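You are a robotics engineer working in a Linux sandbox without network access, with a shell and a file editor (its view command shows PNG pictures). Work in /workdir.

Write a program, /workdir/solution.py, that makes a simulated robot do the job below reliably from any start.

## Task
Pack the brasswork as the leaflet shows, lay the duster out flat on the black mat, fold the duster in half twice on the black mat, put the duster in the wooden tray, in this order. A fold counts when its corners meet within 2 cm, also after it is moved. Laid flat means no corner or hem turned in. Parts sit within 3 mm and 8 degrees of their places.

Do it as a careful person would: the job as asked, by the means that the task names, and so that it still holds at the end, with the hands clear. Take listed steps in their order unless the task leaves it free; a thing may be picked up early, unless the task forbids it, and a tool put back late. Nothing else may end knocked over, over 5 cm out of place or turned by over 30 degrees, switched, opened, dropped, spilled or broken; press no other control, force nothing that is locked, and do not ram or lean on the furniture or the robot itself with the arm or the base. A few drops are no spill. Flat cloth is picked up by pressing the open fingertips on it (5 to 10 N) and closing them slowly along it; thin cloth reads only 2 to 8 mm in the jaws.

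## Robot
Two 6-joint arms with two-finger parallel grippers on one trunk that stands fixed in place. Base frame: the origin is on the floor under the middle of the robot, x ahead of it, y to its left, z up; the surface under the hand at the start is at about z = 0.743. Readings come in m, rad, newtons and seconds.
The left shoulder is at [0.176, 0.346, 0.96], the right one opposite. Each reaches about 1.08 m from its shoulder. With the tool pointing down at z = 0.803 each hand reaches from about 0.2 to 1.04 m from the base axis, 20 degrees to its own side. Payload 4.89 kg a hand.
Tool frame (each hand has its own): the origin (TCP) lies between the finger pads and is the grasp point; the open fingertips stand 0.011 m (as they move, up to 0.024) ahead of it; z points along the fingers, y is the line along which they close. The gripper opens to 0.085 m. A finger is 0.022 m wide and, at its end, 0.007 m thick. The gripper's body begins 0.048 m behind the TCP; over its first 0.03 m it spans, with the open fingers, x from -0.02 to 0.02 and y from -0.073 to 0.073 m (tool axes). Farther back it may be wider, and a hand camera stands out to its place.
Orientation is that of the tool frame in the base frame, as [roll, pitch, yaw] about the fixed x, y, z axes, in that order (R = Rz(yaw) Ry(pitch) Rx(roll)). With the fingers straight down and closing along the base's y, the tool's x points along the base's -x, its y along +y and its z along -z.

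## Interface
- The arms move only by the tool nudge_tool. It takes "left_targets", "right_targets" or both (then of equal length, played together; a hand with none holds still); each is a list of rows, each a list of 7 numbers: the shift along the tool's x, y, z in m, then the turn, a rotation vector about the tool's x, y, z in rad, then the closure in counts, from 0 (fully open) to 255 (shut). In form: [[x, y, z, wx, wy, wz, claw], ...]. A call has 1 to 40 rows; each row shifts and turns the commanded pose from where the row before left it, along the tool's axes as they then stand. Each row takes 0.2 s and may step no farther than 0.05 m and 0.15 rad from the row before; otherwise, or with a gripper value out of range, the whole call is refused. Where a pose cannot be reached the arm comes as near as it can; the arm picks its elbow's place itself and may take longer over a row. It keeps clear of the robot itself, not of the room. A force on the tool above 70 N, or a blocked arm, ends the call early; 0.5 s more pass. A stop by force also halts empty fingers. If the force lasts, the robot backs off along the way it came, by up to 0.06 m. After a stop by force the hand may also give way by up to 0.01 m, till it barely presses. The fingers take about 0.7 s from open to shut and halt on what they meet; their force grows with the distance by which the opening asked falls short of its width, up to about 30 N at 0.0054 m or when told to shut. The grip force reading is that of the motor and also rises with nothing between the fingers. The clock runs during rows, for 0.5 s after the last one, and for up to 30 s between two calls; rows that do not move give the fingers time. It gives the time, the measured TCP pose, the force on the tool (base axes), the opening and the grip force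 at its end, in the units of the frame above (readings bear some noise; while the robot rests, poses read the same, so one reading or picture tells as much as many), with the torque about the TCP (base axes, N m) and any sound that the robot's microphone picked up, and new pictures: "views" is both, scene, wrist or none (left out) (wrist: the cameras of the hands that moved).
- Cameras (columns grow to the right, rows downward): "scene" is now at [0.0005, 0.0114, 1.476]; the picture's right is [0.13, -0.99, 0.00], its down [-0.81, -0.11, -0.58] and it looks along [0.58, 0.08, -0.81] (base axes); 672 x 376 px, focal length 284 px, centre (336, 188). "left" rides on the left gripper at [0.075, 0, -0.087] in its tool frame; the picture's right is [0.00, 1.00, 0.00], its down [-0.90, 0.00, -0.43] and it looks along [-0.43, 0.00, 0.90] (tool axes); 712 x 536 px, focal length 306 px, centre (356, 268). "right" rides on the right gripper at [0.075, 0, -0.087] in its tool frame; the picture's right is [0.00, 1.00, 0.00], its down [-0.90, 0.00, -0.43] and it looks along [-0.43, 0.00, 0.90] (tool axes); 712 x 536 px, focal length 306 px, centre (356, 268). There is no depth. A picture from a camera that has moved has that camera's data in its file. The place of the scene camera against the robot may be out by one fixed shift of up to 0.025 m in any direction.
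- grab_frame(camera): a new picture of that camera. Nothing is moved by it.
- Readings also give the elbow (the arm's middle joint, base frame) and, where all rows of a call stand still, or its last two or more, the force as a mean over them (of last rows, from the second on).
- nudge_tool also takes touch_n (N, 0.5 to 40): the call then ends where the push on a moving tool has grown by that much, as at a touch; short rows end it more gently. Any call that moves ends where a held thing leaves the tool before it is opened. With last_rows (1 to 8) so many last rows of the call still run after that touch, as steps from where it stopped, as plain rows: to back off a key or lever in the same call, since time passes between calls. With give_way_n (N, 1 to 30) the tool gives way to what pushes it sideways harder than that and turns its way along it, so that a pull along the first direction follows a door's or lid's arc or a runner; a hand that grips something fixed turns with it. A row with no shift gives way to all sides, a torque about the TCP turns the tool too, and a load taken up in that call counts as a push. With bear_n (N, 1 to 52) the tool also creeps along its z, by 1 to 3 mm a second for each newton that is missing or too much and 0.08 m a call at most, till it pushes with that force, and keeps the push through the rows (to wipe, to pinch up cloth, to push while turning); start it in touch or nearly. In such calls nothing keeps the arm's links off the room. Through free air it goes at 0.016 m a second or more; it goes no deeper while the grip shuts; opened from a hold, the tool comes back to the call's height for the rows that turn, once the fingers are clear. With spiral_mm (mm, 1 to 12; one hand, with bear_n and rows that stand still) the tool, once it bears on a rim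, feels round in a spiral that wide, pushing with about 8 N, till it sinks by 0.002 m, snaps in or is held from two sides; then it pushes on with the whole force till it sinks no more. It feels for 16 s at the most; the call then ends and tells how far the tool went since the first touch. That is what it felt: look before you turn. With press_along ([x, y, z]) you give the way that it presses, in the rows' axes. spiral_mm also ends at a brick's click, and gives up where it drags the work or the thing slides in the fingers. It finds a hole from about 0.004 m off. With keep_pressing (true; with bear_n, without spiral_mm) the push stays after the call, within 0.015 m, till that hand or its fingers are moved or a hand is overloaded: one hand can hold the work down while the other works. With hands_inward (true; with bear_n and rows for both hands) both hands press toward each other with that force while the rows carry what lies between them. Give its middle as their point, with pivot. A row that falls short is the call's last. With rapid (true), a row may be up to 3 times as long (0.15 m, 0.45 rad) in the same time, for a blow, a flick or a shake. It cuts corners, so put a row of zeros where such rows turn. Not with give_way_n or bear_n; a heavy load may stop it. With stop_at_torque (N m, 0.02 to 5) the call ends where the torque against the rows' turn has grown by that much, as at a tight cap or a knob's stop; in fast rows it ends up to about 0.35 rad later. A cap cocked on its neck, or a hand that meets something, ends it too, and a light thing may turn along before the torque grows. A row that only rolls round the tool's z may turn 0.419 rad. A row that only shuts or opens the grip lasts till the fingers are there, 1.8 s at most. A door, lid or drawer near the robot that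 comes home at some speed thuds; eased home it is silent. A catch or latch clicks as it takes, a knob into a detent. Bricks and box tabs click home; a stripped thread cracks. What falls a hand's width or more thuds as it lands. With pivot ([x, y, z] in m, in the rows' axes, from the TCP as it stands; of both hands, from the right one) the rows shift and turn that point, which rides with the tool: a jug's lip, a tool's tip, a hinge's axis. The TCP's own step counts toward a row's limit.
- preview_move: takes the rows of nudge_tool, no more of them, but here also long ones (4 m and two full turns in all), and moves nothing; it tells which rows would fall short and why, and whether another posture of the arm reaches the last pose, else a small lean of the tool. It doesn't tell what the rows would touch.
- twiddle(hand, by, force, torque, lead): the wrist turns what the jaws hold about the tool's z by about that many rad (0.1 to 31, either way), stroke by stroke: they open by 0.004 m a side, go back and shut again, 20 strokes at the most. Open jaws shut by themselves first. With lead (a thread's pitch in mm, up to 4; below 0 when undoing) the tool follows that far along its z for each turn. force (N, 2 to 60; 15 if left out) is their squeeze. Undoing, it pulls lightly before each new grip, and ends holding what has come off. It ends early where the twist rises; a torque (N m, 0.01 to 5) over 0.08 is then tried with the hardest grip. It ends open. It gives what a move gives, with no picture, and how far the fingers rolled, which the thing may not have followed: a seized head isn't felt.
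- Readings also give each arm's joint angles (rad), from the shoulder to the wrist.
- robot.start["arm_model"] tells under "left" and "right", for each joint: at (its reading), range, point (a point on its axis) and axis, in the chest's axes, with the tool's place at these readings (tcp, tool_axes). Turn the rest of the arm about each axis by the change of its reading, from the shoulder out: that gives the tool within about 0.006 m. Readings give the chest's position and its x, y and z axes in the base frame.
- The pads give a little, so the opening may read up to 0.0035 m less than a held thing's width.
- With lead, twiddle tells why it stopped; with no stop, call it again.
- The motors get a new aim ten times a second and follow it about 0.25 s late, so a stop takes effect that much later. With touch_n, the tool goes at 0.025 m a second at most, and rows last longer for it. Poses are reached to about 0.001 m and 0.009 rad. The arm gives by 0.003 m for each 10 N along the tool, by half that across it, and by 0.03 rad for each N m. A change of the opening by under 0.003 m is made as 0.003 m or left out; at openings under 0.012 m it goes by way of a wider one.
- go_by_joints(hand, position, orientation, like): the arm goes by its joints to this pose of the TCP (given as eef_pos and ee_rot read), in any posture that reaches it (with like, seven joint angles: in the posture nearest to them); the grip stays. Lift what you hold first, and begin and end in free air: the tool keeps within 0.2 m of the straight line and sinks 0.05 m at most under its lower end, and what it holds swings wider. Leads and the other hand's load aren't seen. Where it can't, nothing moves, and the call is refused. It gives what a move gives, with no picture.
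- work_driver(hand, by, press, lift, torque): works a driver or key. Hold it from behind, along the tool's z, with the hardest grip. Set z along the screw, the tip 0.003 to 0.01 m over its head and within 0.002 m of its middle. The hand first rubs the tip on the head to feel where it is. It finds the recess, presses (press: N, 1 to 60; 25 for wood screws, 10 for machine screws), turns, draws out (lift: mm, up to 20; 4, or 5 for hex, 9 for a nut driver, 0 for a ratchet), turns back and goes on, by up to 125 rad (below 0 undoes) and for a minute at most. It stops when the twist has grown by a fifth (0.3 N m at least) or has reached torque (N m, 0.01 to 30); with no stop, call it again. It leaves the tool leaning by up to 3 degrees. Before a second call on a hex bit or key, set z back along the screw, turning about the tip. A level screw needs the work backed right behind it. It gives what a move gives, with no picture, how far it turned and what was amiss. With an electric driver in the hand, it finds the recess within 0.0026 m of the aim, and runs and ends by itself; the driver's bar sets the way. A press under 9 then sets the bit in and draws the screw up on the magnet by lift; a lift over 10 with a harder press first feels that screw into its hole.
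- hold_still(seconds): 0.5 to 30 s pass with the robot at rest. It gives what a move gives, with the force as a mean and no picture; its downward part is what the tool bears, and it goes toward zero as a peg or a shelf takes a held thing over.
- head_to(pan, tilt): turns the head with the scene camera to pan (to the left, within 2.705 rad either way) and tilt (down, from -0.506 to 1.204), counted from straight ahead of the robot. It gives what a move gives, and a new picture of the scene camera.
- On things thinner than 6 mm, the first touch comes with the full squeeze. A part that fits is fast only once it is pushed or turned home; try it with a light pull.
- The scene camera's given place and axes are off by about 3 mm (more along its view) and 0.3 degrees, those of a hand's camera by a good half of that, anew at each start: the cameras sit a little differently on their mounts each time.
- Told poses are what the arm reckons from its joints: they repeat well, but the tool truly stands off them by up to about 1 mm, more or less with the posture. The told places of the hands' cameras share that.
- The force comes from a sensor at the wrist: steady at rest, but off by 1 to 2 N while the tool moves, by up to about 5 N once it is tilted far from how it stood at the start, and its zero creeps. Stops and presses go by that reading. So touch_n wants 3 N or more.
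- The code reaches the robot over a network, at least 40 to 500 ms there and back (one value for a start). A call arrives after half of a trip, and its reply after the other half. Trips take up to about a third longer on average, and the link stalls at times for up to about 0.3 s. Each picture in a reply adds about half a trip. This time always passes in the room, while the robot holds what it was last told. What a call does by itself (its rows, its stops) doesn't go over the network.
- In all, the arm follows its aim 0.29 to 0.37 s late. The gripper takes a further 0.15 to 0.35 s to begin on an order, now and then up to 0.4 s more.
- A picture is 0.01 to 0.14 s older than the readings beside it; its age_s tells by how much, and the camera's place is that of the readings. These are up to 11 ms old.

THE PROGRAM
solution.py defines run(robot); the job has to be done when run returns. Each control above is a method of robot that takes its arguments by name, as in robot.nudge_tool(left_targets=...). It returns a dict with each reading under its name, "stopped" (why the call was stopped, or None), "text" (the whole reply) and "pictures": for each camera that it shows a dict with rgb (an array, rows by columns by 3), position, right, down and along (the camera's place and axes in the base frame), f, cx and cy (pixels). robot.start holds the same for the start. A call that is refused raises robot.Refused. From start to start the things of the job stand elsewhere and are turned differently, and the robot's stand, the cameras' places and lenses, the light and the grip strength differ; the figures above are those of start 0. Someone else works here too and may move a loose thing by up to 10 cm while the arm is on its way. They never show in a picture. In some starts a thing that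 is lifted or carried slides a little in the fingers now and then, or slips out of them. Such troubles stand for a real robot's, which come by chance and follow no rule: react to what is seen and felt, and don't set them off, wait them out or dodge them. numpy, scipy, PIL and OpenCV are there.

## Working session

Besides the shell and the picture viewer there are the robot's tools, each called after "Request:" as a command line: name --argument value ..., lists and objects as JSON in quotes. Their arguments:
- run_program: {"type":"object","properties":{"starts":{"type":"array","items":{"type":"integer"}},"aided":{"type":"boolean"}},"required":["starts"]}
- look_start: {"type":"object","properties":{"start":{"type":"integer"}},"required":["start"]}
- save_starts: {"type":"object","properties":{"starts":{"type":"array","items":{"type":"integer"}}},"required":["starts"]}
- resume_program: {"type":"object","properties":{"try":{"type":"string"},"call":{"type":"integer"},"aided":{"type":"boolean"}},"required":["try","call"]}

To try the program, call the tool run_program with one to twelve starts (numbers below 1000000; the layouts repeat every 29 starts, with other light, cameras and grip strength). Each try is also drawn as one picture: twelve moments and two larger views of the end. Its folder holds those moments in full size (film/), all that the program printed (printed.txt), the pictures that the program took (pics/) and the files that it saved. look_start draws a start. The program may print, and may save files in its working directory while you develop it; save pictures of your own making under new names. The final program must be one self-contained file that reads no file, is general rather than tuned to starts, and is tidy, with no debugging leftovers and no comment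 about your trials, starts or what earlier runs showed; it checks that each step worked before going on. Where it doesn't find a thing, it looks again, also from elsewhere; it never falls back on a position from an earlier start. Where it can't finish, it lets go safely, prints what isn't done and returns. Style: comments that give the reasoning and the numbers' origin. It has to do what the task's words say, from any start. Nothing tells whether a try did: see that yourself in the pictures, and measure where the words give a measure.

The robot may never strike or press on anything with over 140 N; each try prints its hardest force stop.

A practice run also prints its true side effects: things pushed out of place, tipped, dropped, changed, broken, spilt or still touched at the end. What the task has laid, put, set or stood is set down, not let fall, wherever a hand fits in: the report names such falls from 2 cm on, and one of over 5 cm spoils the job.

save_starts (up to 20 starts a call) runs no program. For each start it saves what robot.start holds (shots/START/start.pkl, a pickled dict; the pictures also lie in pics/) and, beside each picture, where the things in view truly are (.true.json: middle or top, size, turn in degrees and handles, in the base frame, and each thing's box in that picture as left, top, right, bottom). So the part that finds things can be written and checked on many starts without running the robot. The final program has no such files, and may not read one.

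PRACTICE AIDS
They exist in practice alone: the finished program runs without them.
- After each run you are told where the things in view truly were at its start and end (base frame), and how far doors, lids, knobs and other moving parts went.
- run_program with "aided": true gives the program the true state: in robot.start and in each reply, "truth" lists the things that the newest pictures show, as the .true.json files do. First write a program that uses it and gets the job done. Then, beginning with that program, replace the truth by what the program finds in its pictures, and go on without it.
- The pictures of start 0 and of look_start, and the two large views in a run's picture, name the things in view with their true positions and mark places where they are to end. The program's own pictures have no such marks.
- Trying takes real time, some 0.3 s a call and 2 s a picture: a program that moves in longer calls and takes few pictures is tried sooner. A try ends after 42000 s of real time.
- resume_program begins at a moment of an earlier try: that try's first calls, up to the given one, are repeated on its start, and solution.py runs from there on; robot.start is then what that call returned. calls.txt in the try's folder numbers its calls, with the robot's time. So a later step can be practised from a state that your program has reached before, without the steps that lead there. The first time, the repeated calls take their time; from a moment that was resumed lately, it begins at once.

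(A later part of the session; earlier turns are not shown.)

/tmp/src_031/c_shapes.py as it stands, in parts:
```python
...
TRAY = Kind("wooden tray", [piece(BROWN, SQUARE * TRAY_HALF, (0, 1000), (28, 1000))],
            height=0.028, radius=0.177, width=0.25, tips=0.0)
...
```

Request:
run_program --starts '[244,245,246,247,248,249,250,251,252,253,254,255]' --aided true

```text
start 244: the program ran to its end; ended at 496 s after 228 calls; force stops 0; side effects: none; picture: runs/034_start244/film.png
truly, at the start (base frame, m): engine lamp middle [0.678, 0.648, 0.773], turned -57.0 degrees; safety valve middle [0.471, 0.414, 0.769], turned -53.0 degrees; engine lamp middle [0.419, 0.478, 0.773], turned -82.0 degrees; grease cup middle [0.514, 0.493, 0.758], turned 68.0 degrees; whistle middle [0.524, 0.591, 0.777], turned 131.0 degrees; grease cup middle [0.438, 0.564, 0.758], turned 13.0 degrees; duster middle [0.792, -0.324, 0.744], its own corners [[0.609, -0.12, 0.744], [0.59, -0.486, 0.757], [0.961, -0.526, 0.741], [0.987, -0.145, 0.741]], 100% lying open; black mat top [0.585, 0.1, 0.743], turned 90.0 degrees; brass tray top [0.51, -0.336, 0.745], turned -92.0 degrees; carrying block middle [0.62, 0.495, 0.752], turned -90.0 degrees; wooden tray middle [0.51, -0.336, 0.754], turned -92.0 degrees
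truly, at the end (base frame, m): engine lamp middle [0.678, 0.648, 0.773], turned -57.0 degrees; grease cup middle [0.514, 0.493, 0.758], turned 68.0 degrees; whistle middle [0.524, 0.591, 0.777], turned 131.0 degrees; duster middle [0.483, -0.302, 0.753], its own corners [[0.425, -0.233, 0.747], [0.423, -0.224, 0.748], [0.412, -0.214, 0.748], [0.421, -0.235, 0.746]], 24% lying open; brass tray top [0.509, -0.336, 0.745], turned -92.0 degrees; carrying block middle [0.62, 0.495, 0.752], turned -90.0 degrees; wooden tray middle [0.509, -0.336, 0.754], turned -92.0 degrees; leaflet middle [0.909, 0.443, 0.873], turned -80.0 degrees

start 245: the program ran to its end; ended at 432 s after 231 calls; force stops 0; side effects: none; picture: runs/034_start245/film.png
truly, at the start (base frame, m): engine lamp middle [0.568, 0.434, 0.773], turned -133.0 degrees; safety valve middle [0.571, 0.366, 0.769], turned -92.0 degrees; engine lamp middle [0.506, 0.431, 0.773], turned 24.0 degrees; grease cup middle [0.529, 0.519, 0.758], turned 142.0 degrees; whistle middle [0.427, 0.426, 0.777], turned -13.0 degrees; grease cup middle [0.625, 0.578, 0.758], turned 165.0 degrees; duster middle [0.867, -0.386, 0.741], its own corners [[0.689, -0.175, 0.744], [0.671, -0.555, 0.761], [1.036, -0.59, 0.741], [1.065, -0.21, 0.741]], 100% lying open; black mat top [0.635, 0.05, 0.743], turned 90.0 degrees; brass tray top [0.558, -0.4, 0.745], turned -94.0 degrees; carrying block middle [0.67, 0.445, 0.752], turned -90.0 degrees; wooden tray middle [0.558, -0.4, 0.754], turned -94.0 degrees; leaflet middle [0.975, 0.469, 0.873], turned -86.0 degrees
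truly, at the end (base frame, m): engine lamp middle [0.568, 0.434, 0.773], turned -133.0 degrees; safety valve middle [0.571, 0.366, 0.769], turned -92.0 degrees; grease cup middle [0.625, 0.578, 0.758], turned 165.0 degrees; duster middle [0.55, -0.391, 0.751], its own corners [[0.461, -0.302, 0.746], [0.471, -0.29, 0.749], [0.468, -0.291, 0.748], [0.475, -0.297, 0.747]], 26% lying open; brass tray top [0.558, -0.4, 0.745], turned -94.0 degrees; carrying block middle [0.67, 0.445, 0.752], turned -90.0 degrees; wooden tray middle [0.558, -0.4, 0.754], turned -94.0 degrees; leaflet middle [0.975, 0.469, 0.873], turned -86.0 degrees

start 246: the program ran to its end; ended at 346 s after 210 calls; force stops 0; side effects: none; picture: runs/034_start246/film.png
truly, at the start (base frame, m): engine lamp middle [0.443, 0.597, 0.773], turned -74.0 degrees; safety valve middle [0.35, 0.425, 0.769], turned 115.0 degrees; engine lamp middle [0.467, 0.44, 0.773], turned -114.0 degrees; grease cup middle [0.463, 0.505, 0.758], turned 33.0 degrees; whistle middle [0.408, 0.462, 0.777], turned 17.0 degrees; grease cup middle [0.378, 0.51, 0.758], turned -85.0 degrees; duster middle [0.769, -0.293, 0.741], its own corners [[0.556, -0.121, 0.745], [0.594, -0.494, 0.741], [0.971, -0.464, 0.741], [0.932, -0.084, 0.741]], 100% lying open; black mat top [0.535, 0.1, 0.743], turned 90.0 degrees; brass tray top [0.456, -0.325, 0.745], turned -89.0 degrees; carrying block middle [0.57, 0.495, 0.752], turned -90.0 degrees; leaflet middle [0.904, 0.53, 0.873], turned -88.0 degrees; wooden tray middle [0.456, -0.325, 0.754], turned -89.0 degrees
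truly, at the end (base frame, m): engine lamp middle [0.443, 0.597, 0.773], turned -74.0 degrees; engine lamp middle [0.467, 0.44, 0.773], turned -114.0 degrees; grease cup middle [0.463, 0.505, 0.758], turned 33.0 degrees; duster middle [0.456, -0.325, 0.751], its own corners [[0.379, -0.23, 0.746], [0.377, -0.221, 0.749], [0.376, -0.22, 0.747], [0.384, -0.228, 0.747]], 27% lying open; brass tray top [0.456, -0.325, 0.745], turned -89.0 degrees; carrying block middle [0.57, 0.495, 0.752], turned -90.0 degrees; wooden tray middle [0.456, -0.325, 0.754], turned -89.0 degrees; leaflet middle [0.904, 0.53, 0.873], turned -88.0 degrees

start 247: the program ran to its end; ended at 473 s after 258 calls; force stops 0; side effects: none; picture: runs/034_start247/film.png
truly, at the start (base frame, m): engine lamp middle [0.482, 0.479, 0.773], turned 91.0 degrees; safety valve middle [0.475, 0.422, 0.769], turned -103.0 degrees; engine lamp middle [0.45, 0.649, 0.773], turned -25.0 degrees; grease cup middle [0.415, 0.421, 0.758], turned -158.0 degrees; whistle middle [0.572, 0.619, 0.777], turned -104.0 degrees; grease cup middle [0.493, 0.537, 0.758], turned -82.0 degrees; duster middle [0.813, -0.326, 0.743], its own corners [[0.579, -0.204, 0.748], [0.675, -0.554, 0.741], [1.041, -0.461, 0.741], [0.94, -0.093, 0.741]], 100% lying open; black mat top [0.585, 0.1, 0.743], turned 90.0 degrees; brass tray top [0.508, -0.343, 0.745], turned -93.0 degrees; carrying block middle [0.62, 0.495, 0.752], turned -90.0 degrees; wooden tray middle [0.508, -0.343, 0.754], turned -93.0 degrees
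truly, at the end (base frame, m): whistle middle [0.572, 0.619, 0.777], turned -104.0 degrees; grease cup middle [0.493, 0.537, 0.758], turned -82.0 degrees; duster middle [0.503, -0.352, 0.751], its own corners [[0.41, -0.29, 0.746], [0.424, -0.238, 0.747], [0.428, -0.223, 0.753], [0.417, -0.292, 0.747]], 29% lying open; brass tray top [0.508, -0.343, 0.745], turned -93.0 degrees; carrying block middle [0.62, 0.495, 0.752], turned -90.0 degrees; wooden tray middle [0.508, -0.343, 0.754], turned -93.0 degrees; leaflet middle [0.942, 0.432, 0.873], turned -88.0 degrees

start 248: the program ran to its end; ended at 382 s after 215 calls; force stops 0; side effects: none; picture: runs/034_start248/film.png
truly, at the start (base frame, m): engine lamp middle [0.494, 0.459, 0.773], turned 120.0 degrees; safety valve middle [0.473, 0.343, 0.769], turned 154.0 degrees; engine lamp middle [0.511, 0.54, 0.773], turned -167.0 degrees; grease cup middle [0.409, 0.321, 0.758], turned 36.0 degrees; whistle middle [0.532, 0.328, 0.777], turned -9.0 degrees; grease cup middle [0.572, 0.554, 0.758], turned 154.0 degrees; duster middle [0.822, -0.441, 0.743], its own corners [[0.702, -0.192, 0.744], [0.59, -0.546, 0.77], [0.934, -0.681, 0.739], [1.058, -0.32, 0.741]], 100% lying open; black mat top [0.585, 0.0, 0.743], turned 90.0 degrees; brass tray top [0.52, -0.42, 0.745], turned -90.0 degrees; wooden tray middle [0.52, -0.42, 0.754], turned -90.0 degrees; carrying block middle [0.62, 0.395, 0.752], turned -90.0 degrees
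truly, at the end (base frame, m): engine lamp middle [0.494, 0.459, 0.773], turned 120.0 degrees; engine lamp middle [0.511, 0.54, 0.773], turned -167.0 degrees; whistle middle [0.532, 0.328, 0.777], turned -9.0 degrees; grease cup middle [0.572, 0.554, 0.758], turned 154.0 degrees; duster middle [0.519, -0.42, 0.751], its own corners [[0.438, -0.325, 0.746], [0.438, -0.33, 0.753], [0.438, -0.325, 0.749], [0.444, -0.325, 0.748]], 26% lying open; brass tray top [0.52, -0.42, 0.745], turned -90.0 degrees; carrying block middle [0.62, 0.395, 0.752], turned -90.0 degrees; wooden tray middle [0.52, -0.42, 0.754], turned -90.0 degrees; leaflet middle [0.91, 0.358, 0.873], turned -84.0 degrees

start 249: the program ran to its end; ended at 391 s after 202 calls; force stops 0; side effects: none; picture: runs/034_start249/film.png
truly, at the start (base frame, m): engine lamp middle [0.506, 0.575, 0.773], turned -84.0 degrees; safety valve middle [0.511, 0.47, 0.769], turned 95.0 degrees; engine lamp middle [0.511, 0.661, 0.773], turned 122.0 degrees; grease cup middle [0.443, 0.625, 0.758], turned -28.0 degrees; whistle middle [0.419, 0.416, 0.777], turned -122.0 degrees; grease cup middle [0.424, 0.697, 0.758], turned -6.0 degrees; duster middle [0.817, -0.306, 0.742], its own corners [[0.598, -0.153, 0.744], [0.653, -0.515, 0.741], [1.027, -0.467, 0.741], [0.972, -0.089, 0.741]], 100% lying open; black mat top [0.585, 0.1, 0.743], turned 90.0 degrees; brass tray top [0.508, -0.337, 0.745], turned -86.0 degrees; carrying block middle [0.62, 0.495, 0.752], turned -90.0 degrees; wooden tray middle [0.508, -0.337, 0.754], turned -86.0 degrees
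truly, at the end (base frame, m): engine lamp middle [0.506, 0.575, 0.773], turned -84.0 degrees; safety valve middle [0.511, 0.47, 0.769], turned 95.0 degrees; engine lamp middle [0.511, 0.661, 0.773], turned 122.0 degrees; duster middle [0.508, -0.349, 0.752], its own corners [[0.416, -0.268, 0.746], [0.414, -0.261, 0.754], [0.409, -0.266, 0.748], [0.423, -0.267, 0.747]], 25% lying open; brass tray top [0.508, -0.337, 0.745], turned -86.0 degrees; carrying block middle [0.62, 0.495, 0.752], turned -90.0 degrees; wooden tray middle [0.508, -0.337, 0.754], turned -86.0 degrees; leaflet middle [0.933, 0.465, 0.873], turned -96.0 degrees

start 250: the program ran to its end; ended at 473 s after 224 calls; force stops 0; side effects: none; picture: runs/034_start250/film.png
truly, at the start (base frame, m): engine lamp middle [0.5, 0.512, 0.773], turned -152.0 degrees; safety valve middle [0.62, 0.697, 0.769], turned -173.0 degrees; engine lamp middle [0.44, 0.476, 0.773], turned -25.0 degrees; grease cup middle [0.525, 0.426, 0.758], turned -71.0 degrees; whistle middle [0.422, 0.54, 0.777], turned 150.0 degrees; grease cup middle [0.376, 0.441, 0.758], turned 18.0 degrees; duster middle [0.804, -0.369, 0.743], its own corners [[0.634, -0.157, 0.759], [0.594, -0.523, 0.741], [0.967, -0.575, 0.737], [1.004, -0.196, 0.741]], 99% lying open; black mat top [0.585, 0.1, 0.743], turned 90.0 degrees; brass tray top [0.52, -0.32, 0.745], turned -90.0 degrees; carrying block middle [0.62, 0.495, 0.752], turned -90.0 degrees; wooden tray middle [0.52, -0.32, 0.754], turned -90.0 degrees
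truly, at the end (base frame, m): engine lamp middle [0.5, 0.512, 0.773], turned -152.0 degrees; safety valve middle [0.62, 0.697, 0.769], turned -173.0 degrees; grease cup middle [0.525, 0.426, 0.758], turned -71.0 degrees; duster middle [0.518, -0.328, 0.751], its own corners [[0.439, -0.228, 0.746], [0.432, -0.236, 0.758], [0.434, -0.227, 0.749], [0.442, -0.238, 0.748]], 26% lying open; brass tray top [0.52, -0.32, 0.745], turned -90.0 degrees; carrying block middle [0.62, 0.495, 0.752], turned -90.0 degrees; wooden tray middle [0.52, -0.32, 0.754], turned -90.0 degrees; leaflet middle [0.936, 0.399, 0.873], turned -90.0 degrees

start 251: the program ran to its end; ended at 337 s after 203 calls; force stops 0; side effects: none; picture: runs/034_start251/film.png
truly, at the start (base frame, m): engine lamp middle [0.57, 0.479, 0.773], turned 173.0 degrees; safety valve middle [0.466, 0.405, 0.769], turned 52.0 degrees; engine lamp middle [0.53, 0.607, 0.773], turned 13.0 degrees; grease cup middle [0.419, 0.478, 0.758], turned 29.0 degrees; whistle middle [0.56, 0.428, 0.777], turned -68.0 degrees; grease cup middle [0.557, 0.536, 0.758], turned -103.0 degrees; duster middle [0.9, -0.372, 0.741], its own corners [[0.676, -0.209, 0.744], [0.74, -0.586, 0.741], [1.114, -0.53, 0.741], [1.05, -0.153, 0.741]], 100% lying open; black mat top [0.635, 0.05, 0.743], turned 90.0 degrees; brass tray top [0.56, -0.416, 0.745], turned -93.0 degrees; carrying block middle [0.67, 0.445, 0.752], turned -90.0 degrees; wooden tray middle [0.56, -0.416, 0.754], turned -93.0 degrees; leaflet middle [0.938, 0.403, 0.873], turned -75.0 degrees
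truly, at the end (base frame, m): engine lamp middle [0.57, 0.479, 0.773], turned 173.0 degrees; whistle middle [0.56, 0.428, 0.777], turned -68.0 degrees; grease cup middle [0.557, 0.536, 0.758], turned -103.0 degrees; duster middle [0.554, -0.423, 0.751], its own corners [[0.462, -0.345, 0.746], [0.463, -0.334, 0.755], [0.458, -0.329, 0.749], [0.465, -0.34, 0.747]], 27% lying open; brass tray top [0.56, -0.416, 0.745], turned -93.0 degrees; carrying block middle [0.67, 0.445, 0.752], turned -90.0 degrees; wooden tray middle [0.56, -0.416, 0.754], turned -93.0 degrees; leaflet middle [0.938, 0.403, 0.873], turned -75.0 degrees

start 252: the program ran to its end; ended at 339 s after 204 calls; force stops 0; side effects: none; picture: runs/034_start252/film.png
truly, at the start (base frame, m): engine lamp middle [0.502, 0.42, 0.773], turned -6.0 degrees; safety valve middle [0.564, 0.425, 0.769], turned 55.0 degrees; engine lamp middle [0.579, 0.587, 0.773], turned 145.0 degrees; grease cup middle [0.446, 0.41, 0.758], turned 60.0 degrees; whistle middle [0.561, 0.368, 0.777], turned -162.0 degrees; grease cup middle [0.478, 0.497, 0.758], turned -121.0 degrees; duster middle [0.851, -0.42, 0.744], its own corners [[0.643, -0.254, 0.762], [0.68, -0.621, 0.74], [1.057, -0.587, 0.741], [1.01, -0.208, 0.741]], 100% lying open; black mat top [0.635, 0.05, 0.743], turned 90.0 degrees; brass tray top [0.57, -0.37, 0.745], turned -90.0 degrees; carrying block middle [0.67, 0.445, 0.752], turned -90.0 degrees; wooden tray middle [0.57, -0.37, 0.754], turned -90.0 degrees; leaflet middle [0.961, 0.447, 0.873], turned -81.0 degrees
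truly, at the end (base frame, m): safety valve middle [0.564, 0.425, 0.769], turned 55.0 degrees; engine lamp middle [0.579, 0.587, 0.773], turned 145.0 degrees; whistle middle [0.561, 0.368, 0.777], turned -162.0 degrees; duster middle [0.563, -0.372, 0.75], its own corners [[0.479, -0.277, 0.746], [0.482, -0.277, 0.755], [0.48, -0.273, 0.747], [0.489, -0.276, 0.747]], 26% lying open; brass tray top [0.57, -0.37, 0.745], turned -90.0 degrees; carrying block middle [0.67, 0.445, 0.752], turned -90.0 degrees; wooden tray middle [0.57, -0.37, 0.754], turned -90.0 degrees; leaflet middle [0.961, 0.447, 0.873], turned -81.0 degrees

start 253: the program ran to its end; ended at 354 s after 210 calls; force stops 0; side effects: none; picture: runs/034_start253/film.png
truly, at the start (base frame, m): engine lamp middle [0.429, 0.492, 0.773], turned 22.0 degrees; safety valve middle [0.36, 0.41, 0.769], turned -86.0 degrees; engine lamp middle [0.46, 0.635, 0.773], turned 5.0 degrees; grease cup middle [0.507, 0.579, 0.758], turned 132.0 degrees; whistle middle [0.397, 0.361, 0.777], turned 83.0 degrees; grease cup middle [0.446, 0.399, 0.758], turned 88.0 degrees; duster middle [0.741, -0.378, 0.744], its own corners [[0.565, -0.169, 0.744], [0.535, -0.535, 0.765], [0.906, -0.585, 0.741], [0.942, -0.206, 0.741]], 100% lying open; black mat top [0.535, 0.05, 0.743], turned 90.0 degrees; brass tray top [0.466, -0.392, 0.745], turned -89.0 degrees; carrying block middle [0.57, 0.445, 0.752], turned -90.0 degrees; wooden tray middle [0.466, -0.392, 0.754], turned -89.0 degrees; leaflet middle [0.897, 0.364, 0.873], turned -94.0 degrees
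truly, at the end (base frame, m): engine lamp middle [0.46, 0.635, 0.773], turned 5.0 degrees; grease cup middle [0.507, 0.579, 0.758], turned 132.0 degrees; duster middle [0.46, -0.391, 0.75], its own corners [[0.38, -0.308, 0.746], [0.377, -0.292, 0.748], [0.382, -0.28, 0.746], [0.386, -0.308, 0.748]], 29% lying open; brass tray top [0.466, -0.392, 0.745], turned -89.0 degrees; carrying block middle [0.57, 0.445, 0.752], turned -90.0 degrees; wooden tray middle [0.466, -0.392, 0.754], turned -89.0 degrees; leaflet middle [0.897, 0.364, 0.873], turned -94.0 degrees

start 254: the program ran to its end; ended at 452 s after 241 calls; force stops 1, the hardest at 86 N; side effects: none; picture: runs/034_start254/film.png
truly, at the start (base frame, m): engine lamp middle [0.412, 0.612, 0.773], turned 100.0 degrees; safety valve middle [0.49, 0.472, 0.769], turned 46.0 degrees; engine lamp middle [0.602, 0.68, 0.773], turned 6.0 degrees; grease cup middle [0.504, 0.402, 0.758], turned 92.0 degrees; whistle middle [0.432, 0.46, 0.777], turned 139.0 degrees; grease cup middle [0.519, 0.641, 0.758], turned 133.0 degrees; duster middle [0.853, -0.321, 0.741], its own corners [[0.652, -0.131, 0.744], [0.666, -0.513, 0.741], [1.044, -0.505, 0.741], [1.031, -0.123, 0.741]], 100% lying open; black mat top [0.585, 0.1, 0.743], turned 90.0 degrees; brass tray top [0.508, -0.35, 0.745], turned -88.0 degrees; carrying block middle [0.62, 0.495, 0.752], turned -90.0 degrees; wooden tray middle [0.508, -0.35, 0.754], turned -88.0 degrees
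truly, at the end (base frame, m): safety valve middle [0.49, 0.472, 0.769], turned 46.0 degrees; engine lamp middle [0.602, 0.68, 0.773], turned 6.0 degrees; grease cup middle [0.504, 0.402, 0.758], turned 92.0 degrees; grease cup middle [0.519, 0.641, 0.758], turned 133.0 degrees; duster middle [0.485, -0.317, 0.753], its own corners [[0.409, -0.247, 0.746], [0.446, -0.267, 0.78], [0.404, -0.233, 0.748], [0.415, -0.245, 0.747]], 25% lying open; brass tray top [0.508, -0.348, 0.745], turned -88.0 degrees; carrying block middle [0.62, 0.495, 0.752], turned -90.0 degrees; wooden tray middle [0.508, -0.348, 0.754], turned -88.0 degrees; leaflet middle [0.922, 0.523, 0.873], turned -92.0 degrees

start 255: the program ran to its end; ended at 395 s after 233 calls; force stops 0; side effects: none; picture: runs/034_start255/film.png
truly, at the start (base frame, m): engine lamp middle [0.514, 0.622, 0.773], turned -114.0 degrees; safety valve middle [0.609, 0.436, 0.769], turned 35.0 degrees; engine lamp middle [0.609, 0.559, 0.773], turned 37.0 degrees; grease cup middle [0.507, 0.494, 0.758], turned 44.0 degrees; whistle middle [0.523, 0.431, 0.777], turned 124.0 degrees; grease cup middle [0.68, 0.632, 0.758], turned 111.0 degrees; duster middle [0.888, -0.383, 0.744], its own corners [[0.718, -0.172, 0.766], [0.679, -0.54, 0.741], [1.054, -0.584, 0.727], [1.087, -0.208, 0.741]], 100% lying open; black mat top [0.685, 0.1, 0.743], turned 90.0 degrees; brass tray top [0.62, -0.32, 0.745], turned -90.0 degrees; wooden tray middle [0.62, -0.32, 0.754], turned -90.0 degrees; carrying block middle [0.72, 0.495, 0.752], turned -90.0 degrees
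truly, at the end (base frame, m): safety valve middle [0.609, 0.436, 0.769], turned 35.0 degrees; engine lamp middle [0.609, 0.559, 0.773], turned 37.0 degrees; grease cup middle [0.68, 0.632, 0.758], turned 111.0 degrees; duster middle [0.618, -0.318, 0.751], its own corners [[0.533, -0.219, 0.746], [0.535, -0.226, 0.758], [0.536, -0.218, 0.748], [0.544, -0.221, 0.748]], 26% lying open; brass tray top [0.62, -0.32, 0.745], turned -90.0 degrees; carrying block middle [0.72, 0.495, 0.752], turned -90.0 degrees; wooden tray middle [0.62, -0.32, 0.754], turned -90.0 degrees; leaflet middle [1.028, 0.494, 0.873], turned -86.0 degrees
```

```bash
cd /workdir && cat > dev/seq.py <<'EOF'
import sys,re,numpy as np
g=lambda l:np.array([eval(x) for x in re.findall(r'\[[-\d,]+\]',l)]).astype(float)
f=lambda v:'('+','.join('%d'%round(x) for x in v)+')'
for D in sys.argv[1:]:
    L=open(D+'/log.txt').read().split('\n'); stage=0; out=[]; tips=None
    for l in L:
        if l.startswith('FLAT'): stage=1
        if l.startswith('FOLD1'): stage=2; out.append('\n   F2:')
        if l.startswith('FOLD2'): stage=3; out.append('\n   TRAY:')
        if 'STOP' in l and 'force' in l: out.append('FORCE')
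        if not stage: continue
        if l.startswith('TIPS'): tips=[np.array([float(x) for x in m.split()]) for m in re.findall(r'\[(.*?)\]',l)]
        if l.startswith('SLIDE'):
            P=np.array([eval(x) for x in re.findall(r'\[[-\d., ]+\]',l)]); out.append(('skim' if 'True' in l else 'drag'+f((P[1]-P[0])*1000)))
        if l.startswith('EVEN'): out.append('EVEN')
        if l.startswith(('FOLD False','TAKE False','Stopped')): out.append(l[:60])
        if l.startswith('DUSTER') and ('close' in l or 'raw' in l):
            C=g(l)
            if stage==1:
                if 'raw' in l: out.append('raw c3'+f(C[3]-C[0])+'c2'+f(C[2]-C[1]))
                elif 'c3' in l: out.append('c3'+f(C[3]-C[0])+'s'+f(tips[1]-tips[0]))
                else: out.append('c2'+f(C[2]-C[1])+'s'+f(tips[1]-tips[0]))
            else:
                out.append(''.join(f((C[k]-C[0])[:3 if k==1 else 2]) for k in (1,2,3))+'=%d'%round(np.linalg.norm(C[:,None]-C[None],axis=2).max())+('' if 'raw' in l else ' s'+(f(tips[1]-tips[0])+f(tips[2]-tips[0]) if stage==2 else f(tips[1]-C[0,:2])+f(tips[2]-C[0,:2]))))
    print(D[-3:],' '.join(out))
EOF
python dev/seq.py runs/034*
```

```text
244 raw c3(16,1,3)c2(-5,11,2) c3(16,1,3)s(16,0) drag(-17,5) c3(1,2,4)s(-1,0) c2(-9,6,1)s(-8,3) 
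   F2: (58,-68,28)(19,-59)(0,0)=94 skim skim (34,24,16)(11,28)(0,0)=45 s(24,-29)(8,25) drag(-22,1) (11,21,14)(-10,23)(-1,0)=28 s(36,-14)(-12,20) drag(-34,1) (-27,8,4)(-43,11)(-14,-3)=44 s(-22,8)(-42,10) drag(29,-1) (-9,12,7)(-26,17)(-10,-2)=31 s(0,12)(-25,15) 
   TRAY: (1,12,20)(-16,28)(-5,2)=32 s(29,9)(-15,28) EVEN (-3,16,20)(-12,29)(-3,4)=31 s(39,14)(-13,23) EVEN (-2,9,1)(-13,19)(-4,-2)=23 s(30,-12)(-24,15)
245 raw c3(14,0,3)c2(1,9,2) c3(14,0,3)s(11,2) drag(-13,3) c3(5,-1,3)s(2,2) c2(-1,5,2)s(-3,3) 
   F2: (4,-14,11)(1,-5)(7,-2)=18 skim skim (0,-10,11)(0,-5)(7,-2)=15 s(-2,-9)(-2,2) drag(7,12) (8,0,13)(6,4)(13,6)=15 s(9,-2)(-2,2) drag(-7,5) (2,3,14)(2,7)(12,6)=16 s(-2,-3)(0,7) drag(8,5) (7,5,14)(4,9)(12,6)=16 s(8,2)(4,9) 
   TRAY: (5,2,13)(5,12)(13,6)=14 s(3,-3)(4,13) EVEN (7,3,18)(5,11)(13,5)=20 s(3,-8)(3,13) EVEN (10,12,3)(7,11)(14,5)=16 s(5,13)(5,13)
246 raw c3(14,4,3)c2(-9,12,3) c3(14,4,3)s(14,3) drag(-15,2) c3(3,3,3)s(-2,0) c2(-11,7,2)s(-8,5) 
   F2: (12,-3,13)(0,4)(9,-2)=18 skim skim (9,0,8)(0,4)(9,-2)=12 s(12,-7)(3,-2) drag(-10,11) (-1,8,9)(-6,11)(4,4)=13 s(3,-2)(-4,5) 
   TRAY: (-4,-4,7)(-5,11)(4,1)=15 s(-10,-8)(-7,10) EVEN (-4,3,10)(-4,11)(5,1)=13 s(-10,-7)(-7,11) EVEN (-2,9,3)(-3,10)(5,2)=11 s(-7,10)(-7,10)
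247 raw c3(12,3,3)c2(-6,10,1) c3(12,3,3)s(12,4) drag(-14,0) c3(1,1,4)s(-1,2) c2(-8,6,1)s(-7,6) 
   F2: TAKE False  FOLD False  (7,-373,0)(-5,-373)(5,-3)=373 TAKE False  FOLD False  (14,-361,0)(4,-372)(5,-3)=372 (22,-86,7)(5,-61)(6,-2)=89 skim skim (12,-68,8)(-4,-4)(6,-2)=70 s(15,-17)(8,20) drag(-13,0) (-2,-72,7)(-8,-1)(5,-2)=72 s(8,-20)(4,20) 
   TRAY: (14,52,1)(18,67)(7,-2)=70 s(12,54)(16,62)
248 raw c3(9,-1,3)c2(-8,9,2) c3(9,-1,3)s(9,0) drag(-10,4) c3(3,-1,3)s(0,0) c2(-9,6,1)s(-7,3) 
   F2: (11,-15,14)(3,-4)(4,0)=23 skim skim (5,-10,9)(3,-4)(4,0)=14 s(6,-13)(-2,1) drag(-2,14) (5,-7,10)(2,-1)(4,1)=13 s(-2,-8)(-2,1) drag(8,11) (9,-4,10)(3,0)(5,2)=14 s(10,-7)(-1,1) drag(-7,9) (4,0,10)(-1,3)(5,1)=11 s(5,-4)(-1,1) 
   TRAY: (3,-14,10)(0,-1)(5,0)=17 s(5,-17)(-1,2) EVEN (0,-5,7)(0,0)(6,0)=9 s(-2,-3)(-2,2)
249 raw c3(11,1,3)c2(-10,10,2) c3(11,1,3)s(12,3) drag(-13,0) c3(2,0,3)s(1,3) c2(-11,7,1)s(-11,8) 
   F2: (13,-16,13)(1,-7)(5,-4)=24 skim skim (9,-6,9)(1,-7)(5,-4)=14 s(12,-6)(0,2) drag(-9,9) (-5,4,9)(-9,-5)(5,-3)=14 s(-2,4)(-2,4) drag(8,-1) (-3,3,9)(-7,-5)(5,-3)=12 s(-1,3)(0,3) 
   TRAY: (-2,7,8)(-7,2)(7,1)=14 s(-2,5)(-5,11)
250 raw c3(11,0,2)c2(-2,10,3) c3(11,0,2)s(13,2) drag(-14,4) c3(2,0,2)s(2,2) c2(-4,6,2)s(-3,5) 
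   F2: (3,-9,9)(-3,1)(6,-4)=13 skim skim (1,-8,8)(-3,0)(6,-4)=11 s(5,-11)(-2,-1) drag(-1,13) (-2,0,10)(-4,4)(6,-3)=12 s(-2,-2)(-2,2) drag(8,3) (2,1,9)(-3,5)(6,-3)=12 s(6,-2)(-1,3) 
   TRAY: (-6,-10,9)(-5,2)(5,-11)=16 s(-7,-11)(-6,3) EVEN (-6,-9,10)(-5,2)(4,-11)=16 s(-7,-11)(-7,1) EVEN (-7,-8,12)(-5,1)(3,-10)=16 s(-10,-14)(-6,1)
251 raw c3(9,2,3)c2(-5,10,1) c3(9,2,3)s(10,2) drag(-10,4) c3(2,0,3)s(0,0) c2(-6,8,1)s(-5,7) 
   F2: (10,-11,10)(0,-6)(5,-2)=18 skim skim (4,-10,7)(-1,-6)(5,-2)=13 s(6,-13)(0,0) drag(-3,16) (0,0,11)(-3,2)(4,1)=11 s(2,-4)(-3,1) drag(2,7) (2,5,11)(-2,7)(4,0)=12 s(3,0)(-3,5) 
   TRAY: (1,11,9)(-4,16)(3,5)=17 s(0,11)(-8,18)
252 raw c3(2,1,3)c2(-8,5,3) c3(2,1,3)s(0,1) c2(-8,5,3)s(-6,5) 
   F2: (15,-9,11)(3,1)(7,2)=21 skim skim (9,0,9)(3,1)(7,2)=13 s(10,-6)(0,-1) drag(-8,8) (3,2,10)(-4,5)(5,3)=11 s(6,-2)(-3,2) 
   TRAY: (1,-10,9)(-3,4)(7,2)=16 s(-8,-19)(-7,5) EVEN (3,-3,11)(0,4)(9,1)=13 s(-7,-12)(-5,5) EVEN (3,0,9)(1,4)(10,1)=11 s(-8,-10)(-5,5)
253 raw c3(7,0,2)c2(-2,7,2) c3(7,0,2)s(8,1) c2(-2,7,2)s(0,7) 
   F2: (10,-13,19)(10,13)(5,-5)=28 skim skim (-4,-1,15)(0,15)(5,-5)=22 s(-2,-3)(-1,15) drag(8,0) (-2,0,15)(0,15)(5,-5)=21 s(-2,-4)(-1,15) drag(8,0) (-2,-2,17)(1,14)(6,-5)=23 s(-2,-7)(-1,14) drag(8,0) (-2,-3,18)(1,14)(6,-5)=24 s(-1,-11)(-1,14) 
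   TRAY: (-3,12,13)(3,29)(6,0)=29 s(-1,10)(2,31) EVEN (-3,14,13)(1,27)(6,-1)=29 s(1,11)(-6,22) EVEN (-3,16,2)(2,28)(6,0)=28 s(-4,17)(1,29)
254 raw c3(14,0,3)c2(-3,10,2) c3(14,0,3)s(13,2) drag(-14,4) c3(3,-1,2)s(-1,1) c2(-5,6,1)s(-5,5) 
   F2: FOLD False  (63,-365,0)(19,-375)(5,-3)=375 FORCE (67,-42,18)(4,-37)(5,-5)=81 skim skim (66,-1,20)(4,36)(5,-5)=75 s(36,5)(2,36) drag(-35,0) (34,-4,18)(-21,28)(-1,-6)=66 s(4,-4)(-22,29) 
   TRAY: (36,4,18)(-14,49)(5,2)=69 s(11,3)(-15,48) EVEN (40,-10,25)(-2,21)(5,1)=58 s(3,-10)(-3,22) EVEN (37,-20,34)(-5,14)(6,2)=63 s(-8,-30)(-3,9)
255 raw c3(11,1,3)c2(-4,9,1) c3(11,1,3)s(9,1) drag(-9,4) c3(6,1,3)s(4,1) c2(-5,8,1)s(-5,6) 
   F2: (7,-14,12)(1,-4)(8,0)=20 skim skim (6,-8,8)(1,-4)(8,0)=13 s(7,-9)(-1,1) drag(-3,11) (2,-1,10)(-1,3)(8,1)=10 s(-3,-3)(-2,1) drag(8,5) (7,2,9)(1,5)(8,1)=12 s(7,-1)(0,4) 
   TRAY: (2,-11,9)(1,2)(9,-2)=14 s(-2,-11)(0,3) EVEN (2,-10,12)(2,1)(10,-2)=16 s(-2,-14)(-1,1) EVEN (2,-7,12)(3,1)(11,-2)=14 s(-3,-8)(-3,0)
```

```bash
cd /workdir && for s in 244 254; do echo == $s; sed -n '/^FOLD1/,/^FOLD2/p' runs/034_start$s/log.txt | grep -v preview | sed "s/'press_along': \[[^]]*\]//" | awk '/skim|True\) \{/{exit} {print}' | cut -c1-210; done; grep -h 'SEE' runs/034_start244/log.txt | tail -5
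```

```text
== 244
FOLD1
  #92 nudge_tool  L[15] [0.537  0.5001 0.9993] F[-0.9, -0.6, 0.9] gap 0.0850 t=214.6
  #93 nudge_tool  R[10] [ 0.4451 -0.1177  0.7705] F[0.3, 2.0, 0.4] gap 0.0526 t=217.7
  #94 nudge_tool {'bear_n': 12, } R[7] [ 0.445  -0.1184  0.7661] F[-1.4, -0.8, 13.5] gap 0.0533 t=220.3
  #95 nudge_tool {'bear_n': 12, } R[3] [ 0.4448 -0.1171  0.7663] F[1.7, -2.3, 11.2] gap 0.0533 t=222.1
  #96 nudge_tool {'bear_n': 12, } R[3] [ 0.4449 -0.1168  0.7659] F[3.8, -2.8, 13.0] gap 0.0536 t=223.9
  #97 nudge_tool {'bear_n': 12, } R[3] [ 0.4445 -0.1161  0.7659] F[4.1, -2.3, 12.6] gap 0.0536 t=225.7
  #98 nudge_tool {'bear_n': 12, } R[3] [ 0.4444 -0.1157  0.766 ] F[3.5, 1.8, 9.8] gap 0.0529 t=227.4
  #99 nudge_tool {'bear_n': 12, } R[4] [ 0.4433 -0.1078  0.7686] F[3.8, 0.9, 14.2] gap 0.0349 t=229.4
  #100 nudge_tool {'bear_n': 12, } R[3] [ 0.443  -0.1021  0.7697] F[0.4, 0.1, 15.3] gap 0.0216 t=232.0
  #101 nudge_tool  R[1] [ 0.4431 -0.1019  0.7698] F[0.5, -0.3, 9.6] gap 0.0212 t=233.4
  #102 nudge_tool  R[8] [ 0.4409 -0.0914  0.7743] F[-5.6, 3.3, 18.5] gap 0.0032 t=236.8
  #103 nudge_tool  R[2] [ 0.4408 -0.0914  0.7743] F[-5.2, 3.7, 18.0] gap 0.0032 t=238.4
TAKE True 
  #104 nudge_tool  L[18] [ 0.5642 -0.1309  0.7688] F[-0.4, -0.1, 1.3] gap 0.0515 t=243.2
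  #105 nudge_tool {'bear_n': 12, } L[7] [ 0.5639 -0.1316  0.7672] F[-1.5, -2.5, 11.1] gap 0.0526 t=245.8
  #106 nudge_tool {'bear_n': 12, } L[3] [ 0.5636 -0.1311  0.7671] F[0.2, -2.1, 9.9] gap 0.0526 t=247.6
  #107 nudge_tool {'bear_n': 12, } L[3] [ 0.5638 -0.1306  0.7666] F[1.0, -1.4, 10.2] gap 0.0526 t=249.3
  #108 nudge_tool {'bear_n': 12, } L[3] [ 0.5639 -0.1298  0.7665] F[3.3, -1.8, 10.3] gap 0.0526 t=251.1
  #109 nudge_tool {'bear_n': 12, } L[3] [ 0.564  -0.1295  0.7664] F[2.7, -2.1, 12.9] gap 0.0526 t=252.9
  #110 nudge_tool {'bear_n': 12, } L[4] [ 0.5625 -0.1253  0.7685] F[1.3, -12.4, 14.5] gap 0.0353 t=254.9
  #111 nudge_tool {'bear_n': 12, } L[3] [ 0.5632 -0.1152  0.7695] F[-1.4, -10.7, 12.7] gap 0.0241 t=256.7
  #112 nudge_tool  L[1] [ 0.5634 -0.1137  0.7696] F[1.0, -7.3, 8.5] gap 0.0238 t=258.1
  #113 nudge_tool  L[8] [ 0.5631 -0.1051  0.7698] F[-0.1, -7.8, 9.1] gap 0.0022 t=260.9
  #114 nudge_tool  L[2] [ 0.5631 -0.1051  0.7698] F[-0.2, -7.9, 9.2] gap 0.0022 t=262.5
TAKE True 
  #115 nudge_tool  L[7] [ 0.5626 -0.031   0.8518] F[0.0, -1.0, 0.1] gap 0.0022 R[7] [ 0.4444 -0.0236  0.8478] F[-0.2, 0.6, -0.5] gap 0.0032 t=265.1
  #116 grab_frame {'camera': 'right'}
  #117 nudge_tool  L[9] [0.5626 0.0822 0.8848] F[-0.3, -0.8, 0.6] gap 0.0022 R[9] [0.4457 0.0902 0.885 ] F[-0.1, 1.2, -0.1] gap 0.0032 t=268.8
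  #118 nudge_tool  L[10] [0.5601 0.1978 0.7842] F[0.0, -1.1, 2.5] gap 0.0022 R[10] [0.4458 0.2009 0.7852] F[-0.4, 0.1, 2.5] gap 0.0032 t=272.0
  #119 nudge_tool  L[6] [0.5597 0.2199 0.7805] F[-0.2, -1.0, 0.6] gap 0.0446 R[6] [0.4459 0.224  0.7803] F[-0.2, 0.6, 0.0] gap 0.0457 t=274.4
  #120 nudge_tool  L[2] [0.5597 0.2196 0.8404] F[-0.6, -0.2, -0.1] gap 0.0446 R[2] [0.4459 0.224  0.8398] F[0.1, 0.3, 0.3] gap 0.0457 t=275.9
FOLD True 
  #121 grab_frame {'camera': 'right'}
DUSTER raw [392,246,744] [450,178,772] [411,187,777] [392,246,746] top 0.786 open 0.25 MISS 03:2 12:40 01:94 23:69 max 94
== 254
FOLD1
  #94 nudge_tool  L[15] [0.5367 0.4998 0.9991] F[0.1, -0.8, 0.2] gap 0.0851 t=182.4
  #95 nudge_tool  R[10] [ 0.4484 -0.1202  0.7716] F[0.9, 1.6, -0.9] gap 0.0525 t=185.4
  #96 nudge_tool {'bear_n': 12, } R[7] [ 0.4487 -0.1218  0.7666] F[-0.3, -1.3, 12.6] gap 0.0536 t=187.7
  #97 nudge_tool {'bear_n': 12, } R[3] [ 0.4487 -0.1208  0.7665] F[-0.7, -1.1, 13.1] gap 0.0536 t=189.3
  #98 nudge_tool {'bear_n': 12, } R[3] [ 0.4488 -0.1201  0.7665] F[-3.4, -1.1, 10.8] gap 0.0531 t=190.8
  #99 nudge_tool {'bear_n': 12, } R[3] [ 0.4489 -0.1192  0.7663] F[-3.6, 0.5, 10.1] gap 0.0531 t=192.4
  #100 nudge_tool {'bear_n': 12, } R[3] [ 0.4487 -0.119   0.7664] F[-1.3, 2.7, 11.2] gap 0.0531 t=194.0
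  #101 nudge_tool {'bear_n': 12, } R[4] [ 0.4483 -0.1115  0.7689] F[-4.8, 3.1, 14.6] gap 0.0365 t=195.9
  #102 nudge_tool {'bear_n': 12, } R[3] [ 0.4479 -0.1055  0.7697] F[1.6, 3.0, 9.4] gap 0.0237 t=197.4
  #103 nudge_tool  R[1] [ 0.4478 -0.106   0.7703] F[0.7, 2.7, 1.2] gap 0.0224 t=198.7
  #104 nudge_tool  R[8] [ 0.4478 -0.0981  0.7708] F[0.5, -0.1, 4.1] gap 0.0032 t=201.3
  #105 nudge_tool  R[2] [ 0.4478 -0.0982  0.7706] F[1.1, 0.1, 9.1] gap 0.0032 t=202.7
TAKE True 
  #106 nudge_tool  L[18] [ 0.5682 -0.1341  0.7686] F[0.6, 0.5, 0.8] gap 0.0525 t=207.2
  #107 nudge_tool {'bear_n': 12, } L[7] [ 0.568  -0.1357  0.7663] F[1.0, -2.6, 11.8] gap 0.0536 t=209.6
  #108 nudge_tool {'bear_n': 12, } L[3] [ 0.568  -0.1339  0.7662] F[5.8, -2.4, 11.2] gap 0.0536 t=211.2
  #109 nudge_tool {'bear_n': 12, } L[3] [ 0.5671 -0.134   0.7657] F[8.2, -2.4, 12.4] gap 0.0536 t=212.8
  #110 nudge_tool {'bear_n': 12, } L[3] [ 0.5664 -0.1334  0.7656] F[8.7, -2.4, 11.3] gap 0.0536 t=214.3
  #111 nudge_tool {'bear_n': 12, } L[3] [ 0.566  -0.1333  0.7664] F[9.0, -3.1, 11.5] gap 0.0488 t=216.8
  #112 nudge_tool {'bear_n': 12, } L[4] [ 0.565  -0.1278  0.7686] F[0.5, 0.9, 2.6] gap 0.0320 t=218.6 STOP: stopped in row 4 (left hand): the held thing left the tool; the commanded pose is now the measured one
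  #113 nudge_tool {'bear_n': 12, } L[3] [ 0.566  -0.1235  0.7691] F[-1.9, -9.5, 12.3] gap 0.0248 t=220.2
  #114 nudge_tool  L[1] [ 0.5667 -0.1216  0.7691] F[-0.9, -6.3, 7.0] gap 0.0237 t=221.3
  #115 nudge_tool  L[8] [ 0.5676 -0.1135  0.7692] F[0.9, -6.6, 7.2] gap 0.0024 t=223.9
  #116 nudge_tool  L[2] [ 0.5676 -0.1135  0.7692] F[0.8, -6.4, 7.2] gap 0.0024 t=225.3
TAKE True 
  #117 nudge_tool  L[7] [ 0.5636 -0.0339  0.8524] F[0.8, -0.8, -0.1] gap 0.0024 R[7] [ 0.4476 -0.0245  0.8544] F[0.6, 0.6, -2.1] gap 0.0029 t=227.7
  #118 grab_frame {'camera': 'right'}
  #119 nudge_tool  L[3] [ 0.5662 -0.0736  0.8174] F[0.8, 0.1, 0.2] gap 0.0024 R[3] [ 0.4472 -0.0632  0.8182] F[0.4, 0.8, -1.1] gap 0.0029 t=229.8
  #120 nudge_tool  L[4] [ 0.5666 -0.1086  0.7786] F[0.6, -0.3, 0.3] gap 0.0024 R[4] [ 0.4477 -0.0941  0.7786] F[0.9, 1.4, -1.3] gap 0.0029 t=231.5
  #121 nudge_tool  L[6] [ 0.5662 -0.13    0.7767] F[0.9, 0.1, 0.0] gap 0.0448 R[6] [ 0.4486 -0.1171  0.7767] F[0.4, 2.3, -1.3] gap 0.0456 t=233.7
  #122 nudge_tool  L[3] [ 0.5668 -0.1302  0.8404] F[1.2, -0.2, -0.1] gap 0.0448 R[3] [ 0.4479 -0.117   0.8405] F[1.4, 1.2, -1.6] gap 0.0456 t=235.2
FOLD False 
  #123 grab_frame {'camera': 'right'}
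DUSTER raw [391,244,744] [454,-121,744] [410,-131,746] [396,241,747] top 0.776 open 0.48 MISS 03:7 12:45
  #125 nudge_tool  L[11] [0.445  0.0502 1.0118] F[-0.1, -0.8, -0.2] gap 0.0848 R[11] [ 0.5355 -0.3408  1.0001] F[0.2, 0.2, -0.3] gap 0.0456 t=239.8
  #126 grab_frame {'camera': 'left'}
SEE v14 [392,244] [409,-130] [561,-126] [578,240] area 0.470 yaw 0.00
DUSTER  [391,244,744] [454,-121,744] [410,-131,746] [396,241,747] top 0.776 open 0.48 MISS 03:7 12:45
  #128 nudge_tool  L[15] [0.5372 0.499  0.9982] F[-0.1, -1.0, -0.1] gap 0.0848 t=244.6
  #129 nudge_tool  R[10] [ 0.4641 -0.0965  0.7705] F[0.7, 1.4, -0.5] gap 0.0525 t=247.6
  #130 nudge_tool {'bear_n': 12, } R[7] [ 0.4622 -0.0979  0.7666] F[-0.7, -0.5, 12.4] gap 0.0541 t=250.0
  #131 nudge_tool {'bear_n': 12, } R[3] [ 0.462  -0.0968  0.767 ] F[0.7, 2.6, 1.1] gap 0.0525 t=251.8 STOP: stopped in row 3 (right hand): the held thing left the tool; the commanded pose is now the measured on
  #132 nudge_tool {'bear_n': 12, } R[3] [ 0.4622 -0.0965  0.7663] F[-2.2, 0.4, 14.5] gap 0.0536 t=253.4
  #133 nudge_tool {'bear_n': 12, } R[3] [ 0.4623 -0.0957  0.7664] F[-2.0, 0.7, 9.7] gap 0.0536 t=255.1
  #134 nudge_tool {'bear_n': 12, } R[4] [ 0.4618 -0.0872  0.7689] F[-2.4, 2.7, 13.9] gap 0.0360 t=256.9
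  #135 nudge_tool {'bear_n': 12, } R[3] [ 0.4614 -0.0819  0.7699] F[-2.0, 2.9, 13.9] gap 0.0240 t=258.5
  #136 nudge_tool  R[1] [ 0.4614 -0.0824  0.7702] F[-2.4, 1.4, 7.8] gap 0.0237 t=259.7
  #137 nudge_tool  R[8] [ 0.4616 -0.0739  0.7704] F[-17.1, -6.6, 43.5] gap 0.0035 t=262.2
  #138 nudge_tool  R[2] [ 0.4618 -0.0737  0.7703] F[-25.9, -9.6, 53.3] gap 0.0035 t=263.6
TAKE True 
  #139 nudge_tool  L[17] [ 0.5402 -0.1086  0.7705] F[0.8, -0.3, 1.0] gap 0.0528 t=268.0
  #140 nudge_tool {'bear_n': 12, } L[7] [ 0.5413 -0.1096  0.7668] F[-4.9, 1.7, 14.1] gap 0.0541 t=270.4
  #141 nudge_tool {'bear_n': 12, } L[4] [ 0.5432 -0.1047  0.7694] F[-0.3, -9.0, 11.0] gap 0.0368 t=272.1
  #142 nudge_tool {'bear_n': 12, } L[3] [ 0.5428 -0.0966  0.7706] F[1.3, -9.8, 11.1] gap 0.0240 t=273.7
  #143 nudge_tool  L[1] [ 0.5428 -0.0954  0.7709] F[0.2, -6.9, 8.1] gap 0.0237 t=274.8
  #144 nudge_tool  L[8] [ 0.5418 -0.0861  0.7716] F[-0.6, -0.2, 3.6] gap 0.0048 t=277.4 STOP: stopped in row 8 (right hand): the force on the tool passed its limit at 86 N (the readings are from after the
  #145 nudge_tool  L[2] [ 0.5416 -0.0864  0.7717] F[0.5, 0.0, 3.0] gap 0.0048 t=278.7
TAKE True 
  #146 nudge_tool  L[7] [ 0.544  -0.0213  0.8536] F[-7.7, -14.6, 0.4] gap 0.0045 R[7] [ 0.4593 -0.0043  0.8535] F[9.9, 15.2, -2.2] gap 0.0035 t=281.1
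  #147 grab_frame {'camera': 'right'}
  #148 nudge_tool  L[8] [0.5563 0.0947 0.8796] F[-9.3, -1.5, 3.7] gap 0.0040 R[8] [0.4535 0.0901 0.8882] F[11.7, 2.5, -4.9] gap 0.0040 t=284.1
  #149 nudge_tool  L[10] [0.5564 0.1946 0.7835] F[-21.2, -3.1, 4.9] gap 0.0045 R[10] [0.4479 0.1952 0.785 ] F[22.7, 3.2, -3.5] gap 0.0040 t=287.2
  #150 nudge_tool  L[7] [0.5665 0.2177 0.7832] F[0.8, -0.5, 0.1] gap 0.0451 R[7] [0.4363 0.2201 0.7815] F[1.1, 1.0, -0.3] gap 0.0448 t=289.6
  #151 nudge_tool  L[2] [0.5668 0.218  0.8395] F[0.1, -0.3, 0.4] gap 0.0451 R[2] [0.4364 0.2207 0.8401] F[1.4, 1.4, -1.7] gap 0.0448 t=290.9
FOLD True 
  #152 grab_frame {'camera': 'right'}
DUSTER raw [391,244,744] [458,202,762] [395,207,763] [396,239,746] top 0.782 open 0.23 MISS 03:7 12:63 01:81 23:36 max 81
SEE v04 [393,181] [399,-197] [775,-199] [773,181] area 0.988 yaw 0.00
SEE v05 [393,247] [399,-133] [776,-135] [769,246] area 0.989 yaw 0.01
SEE v10 [393,250] [392,-130] [583,-153] [579,242] area 0.503 yaw -0.02
SEE v17 [366,265] [381,71] [589,79] [565,255] area 0.276 yaw 0.05
SEE v19 [428,-226] [405,-426] [607,-450] [613,-235] area 0.286 yaw -0.08
```

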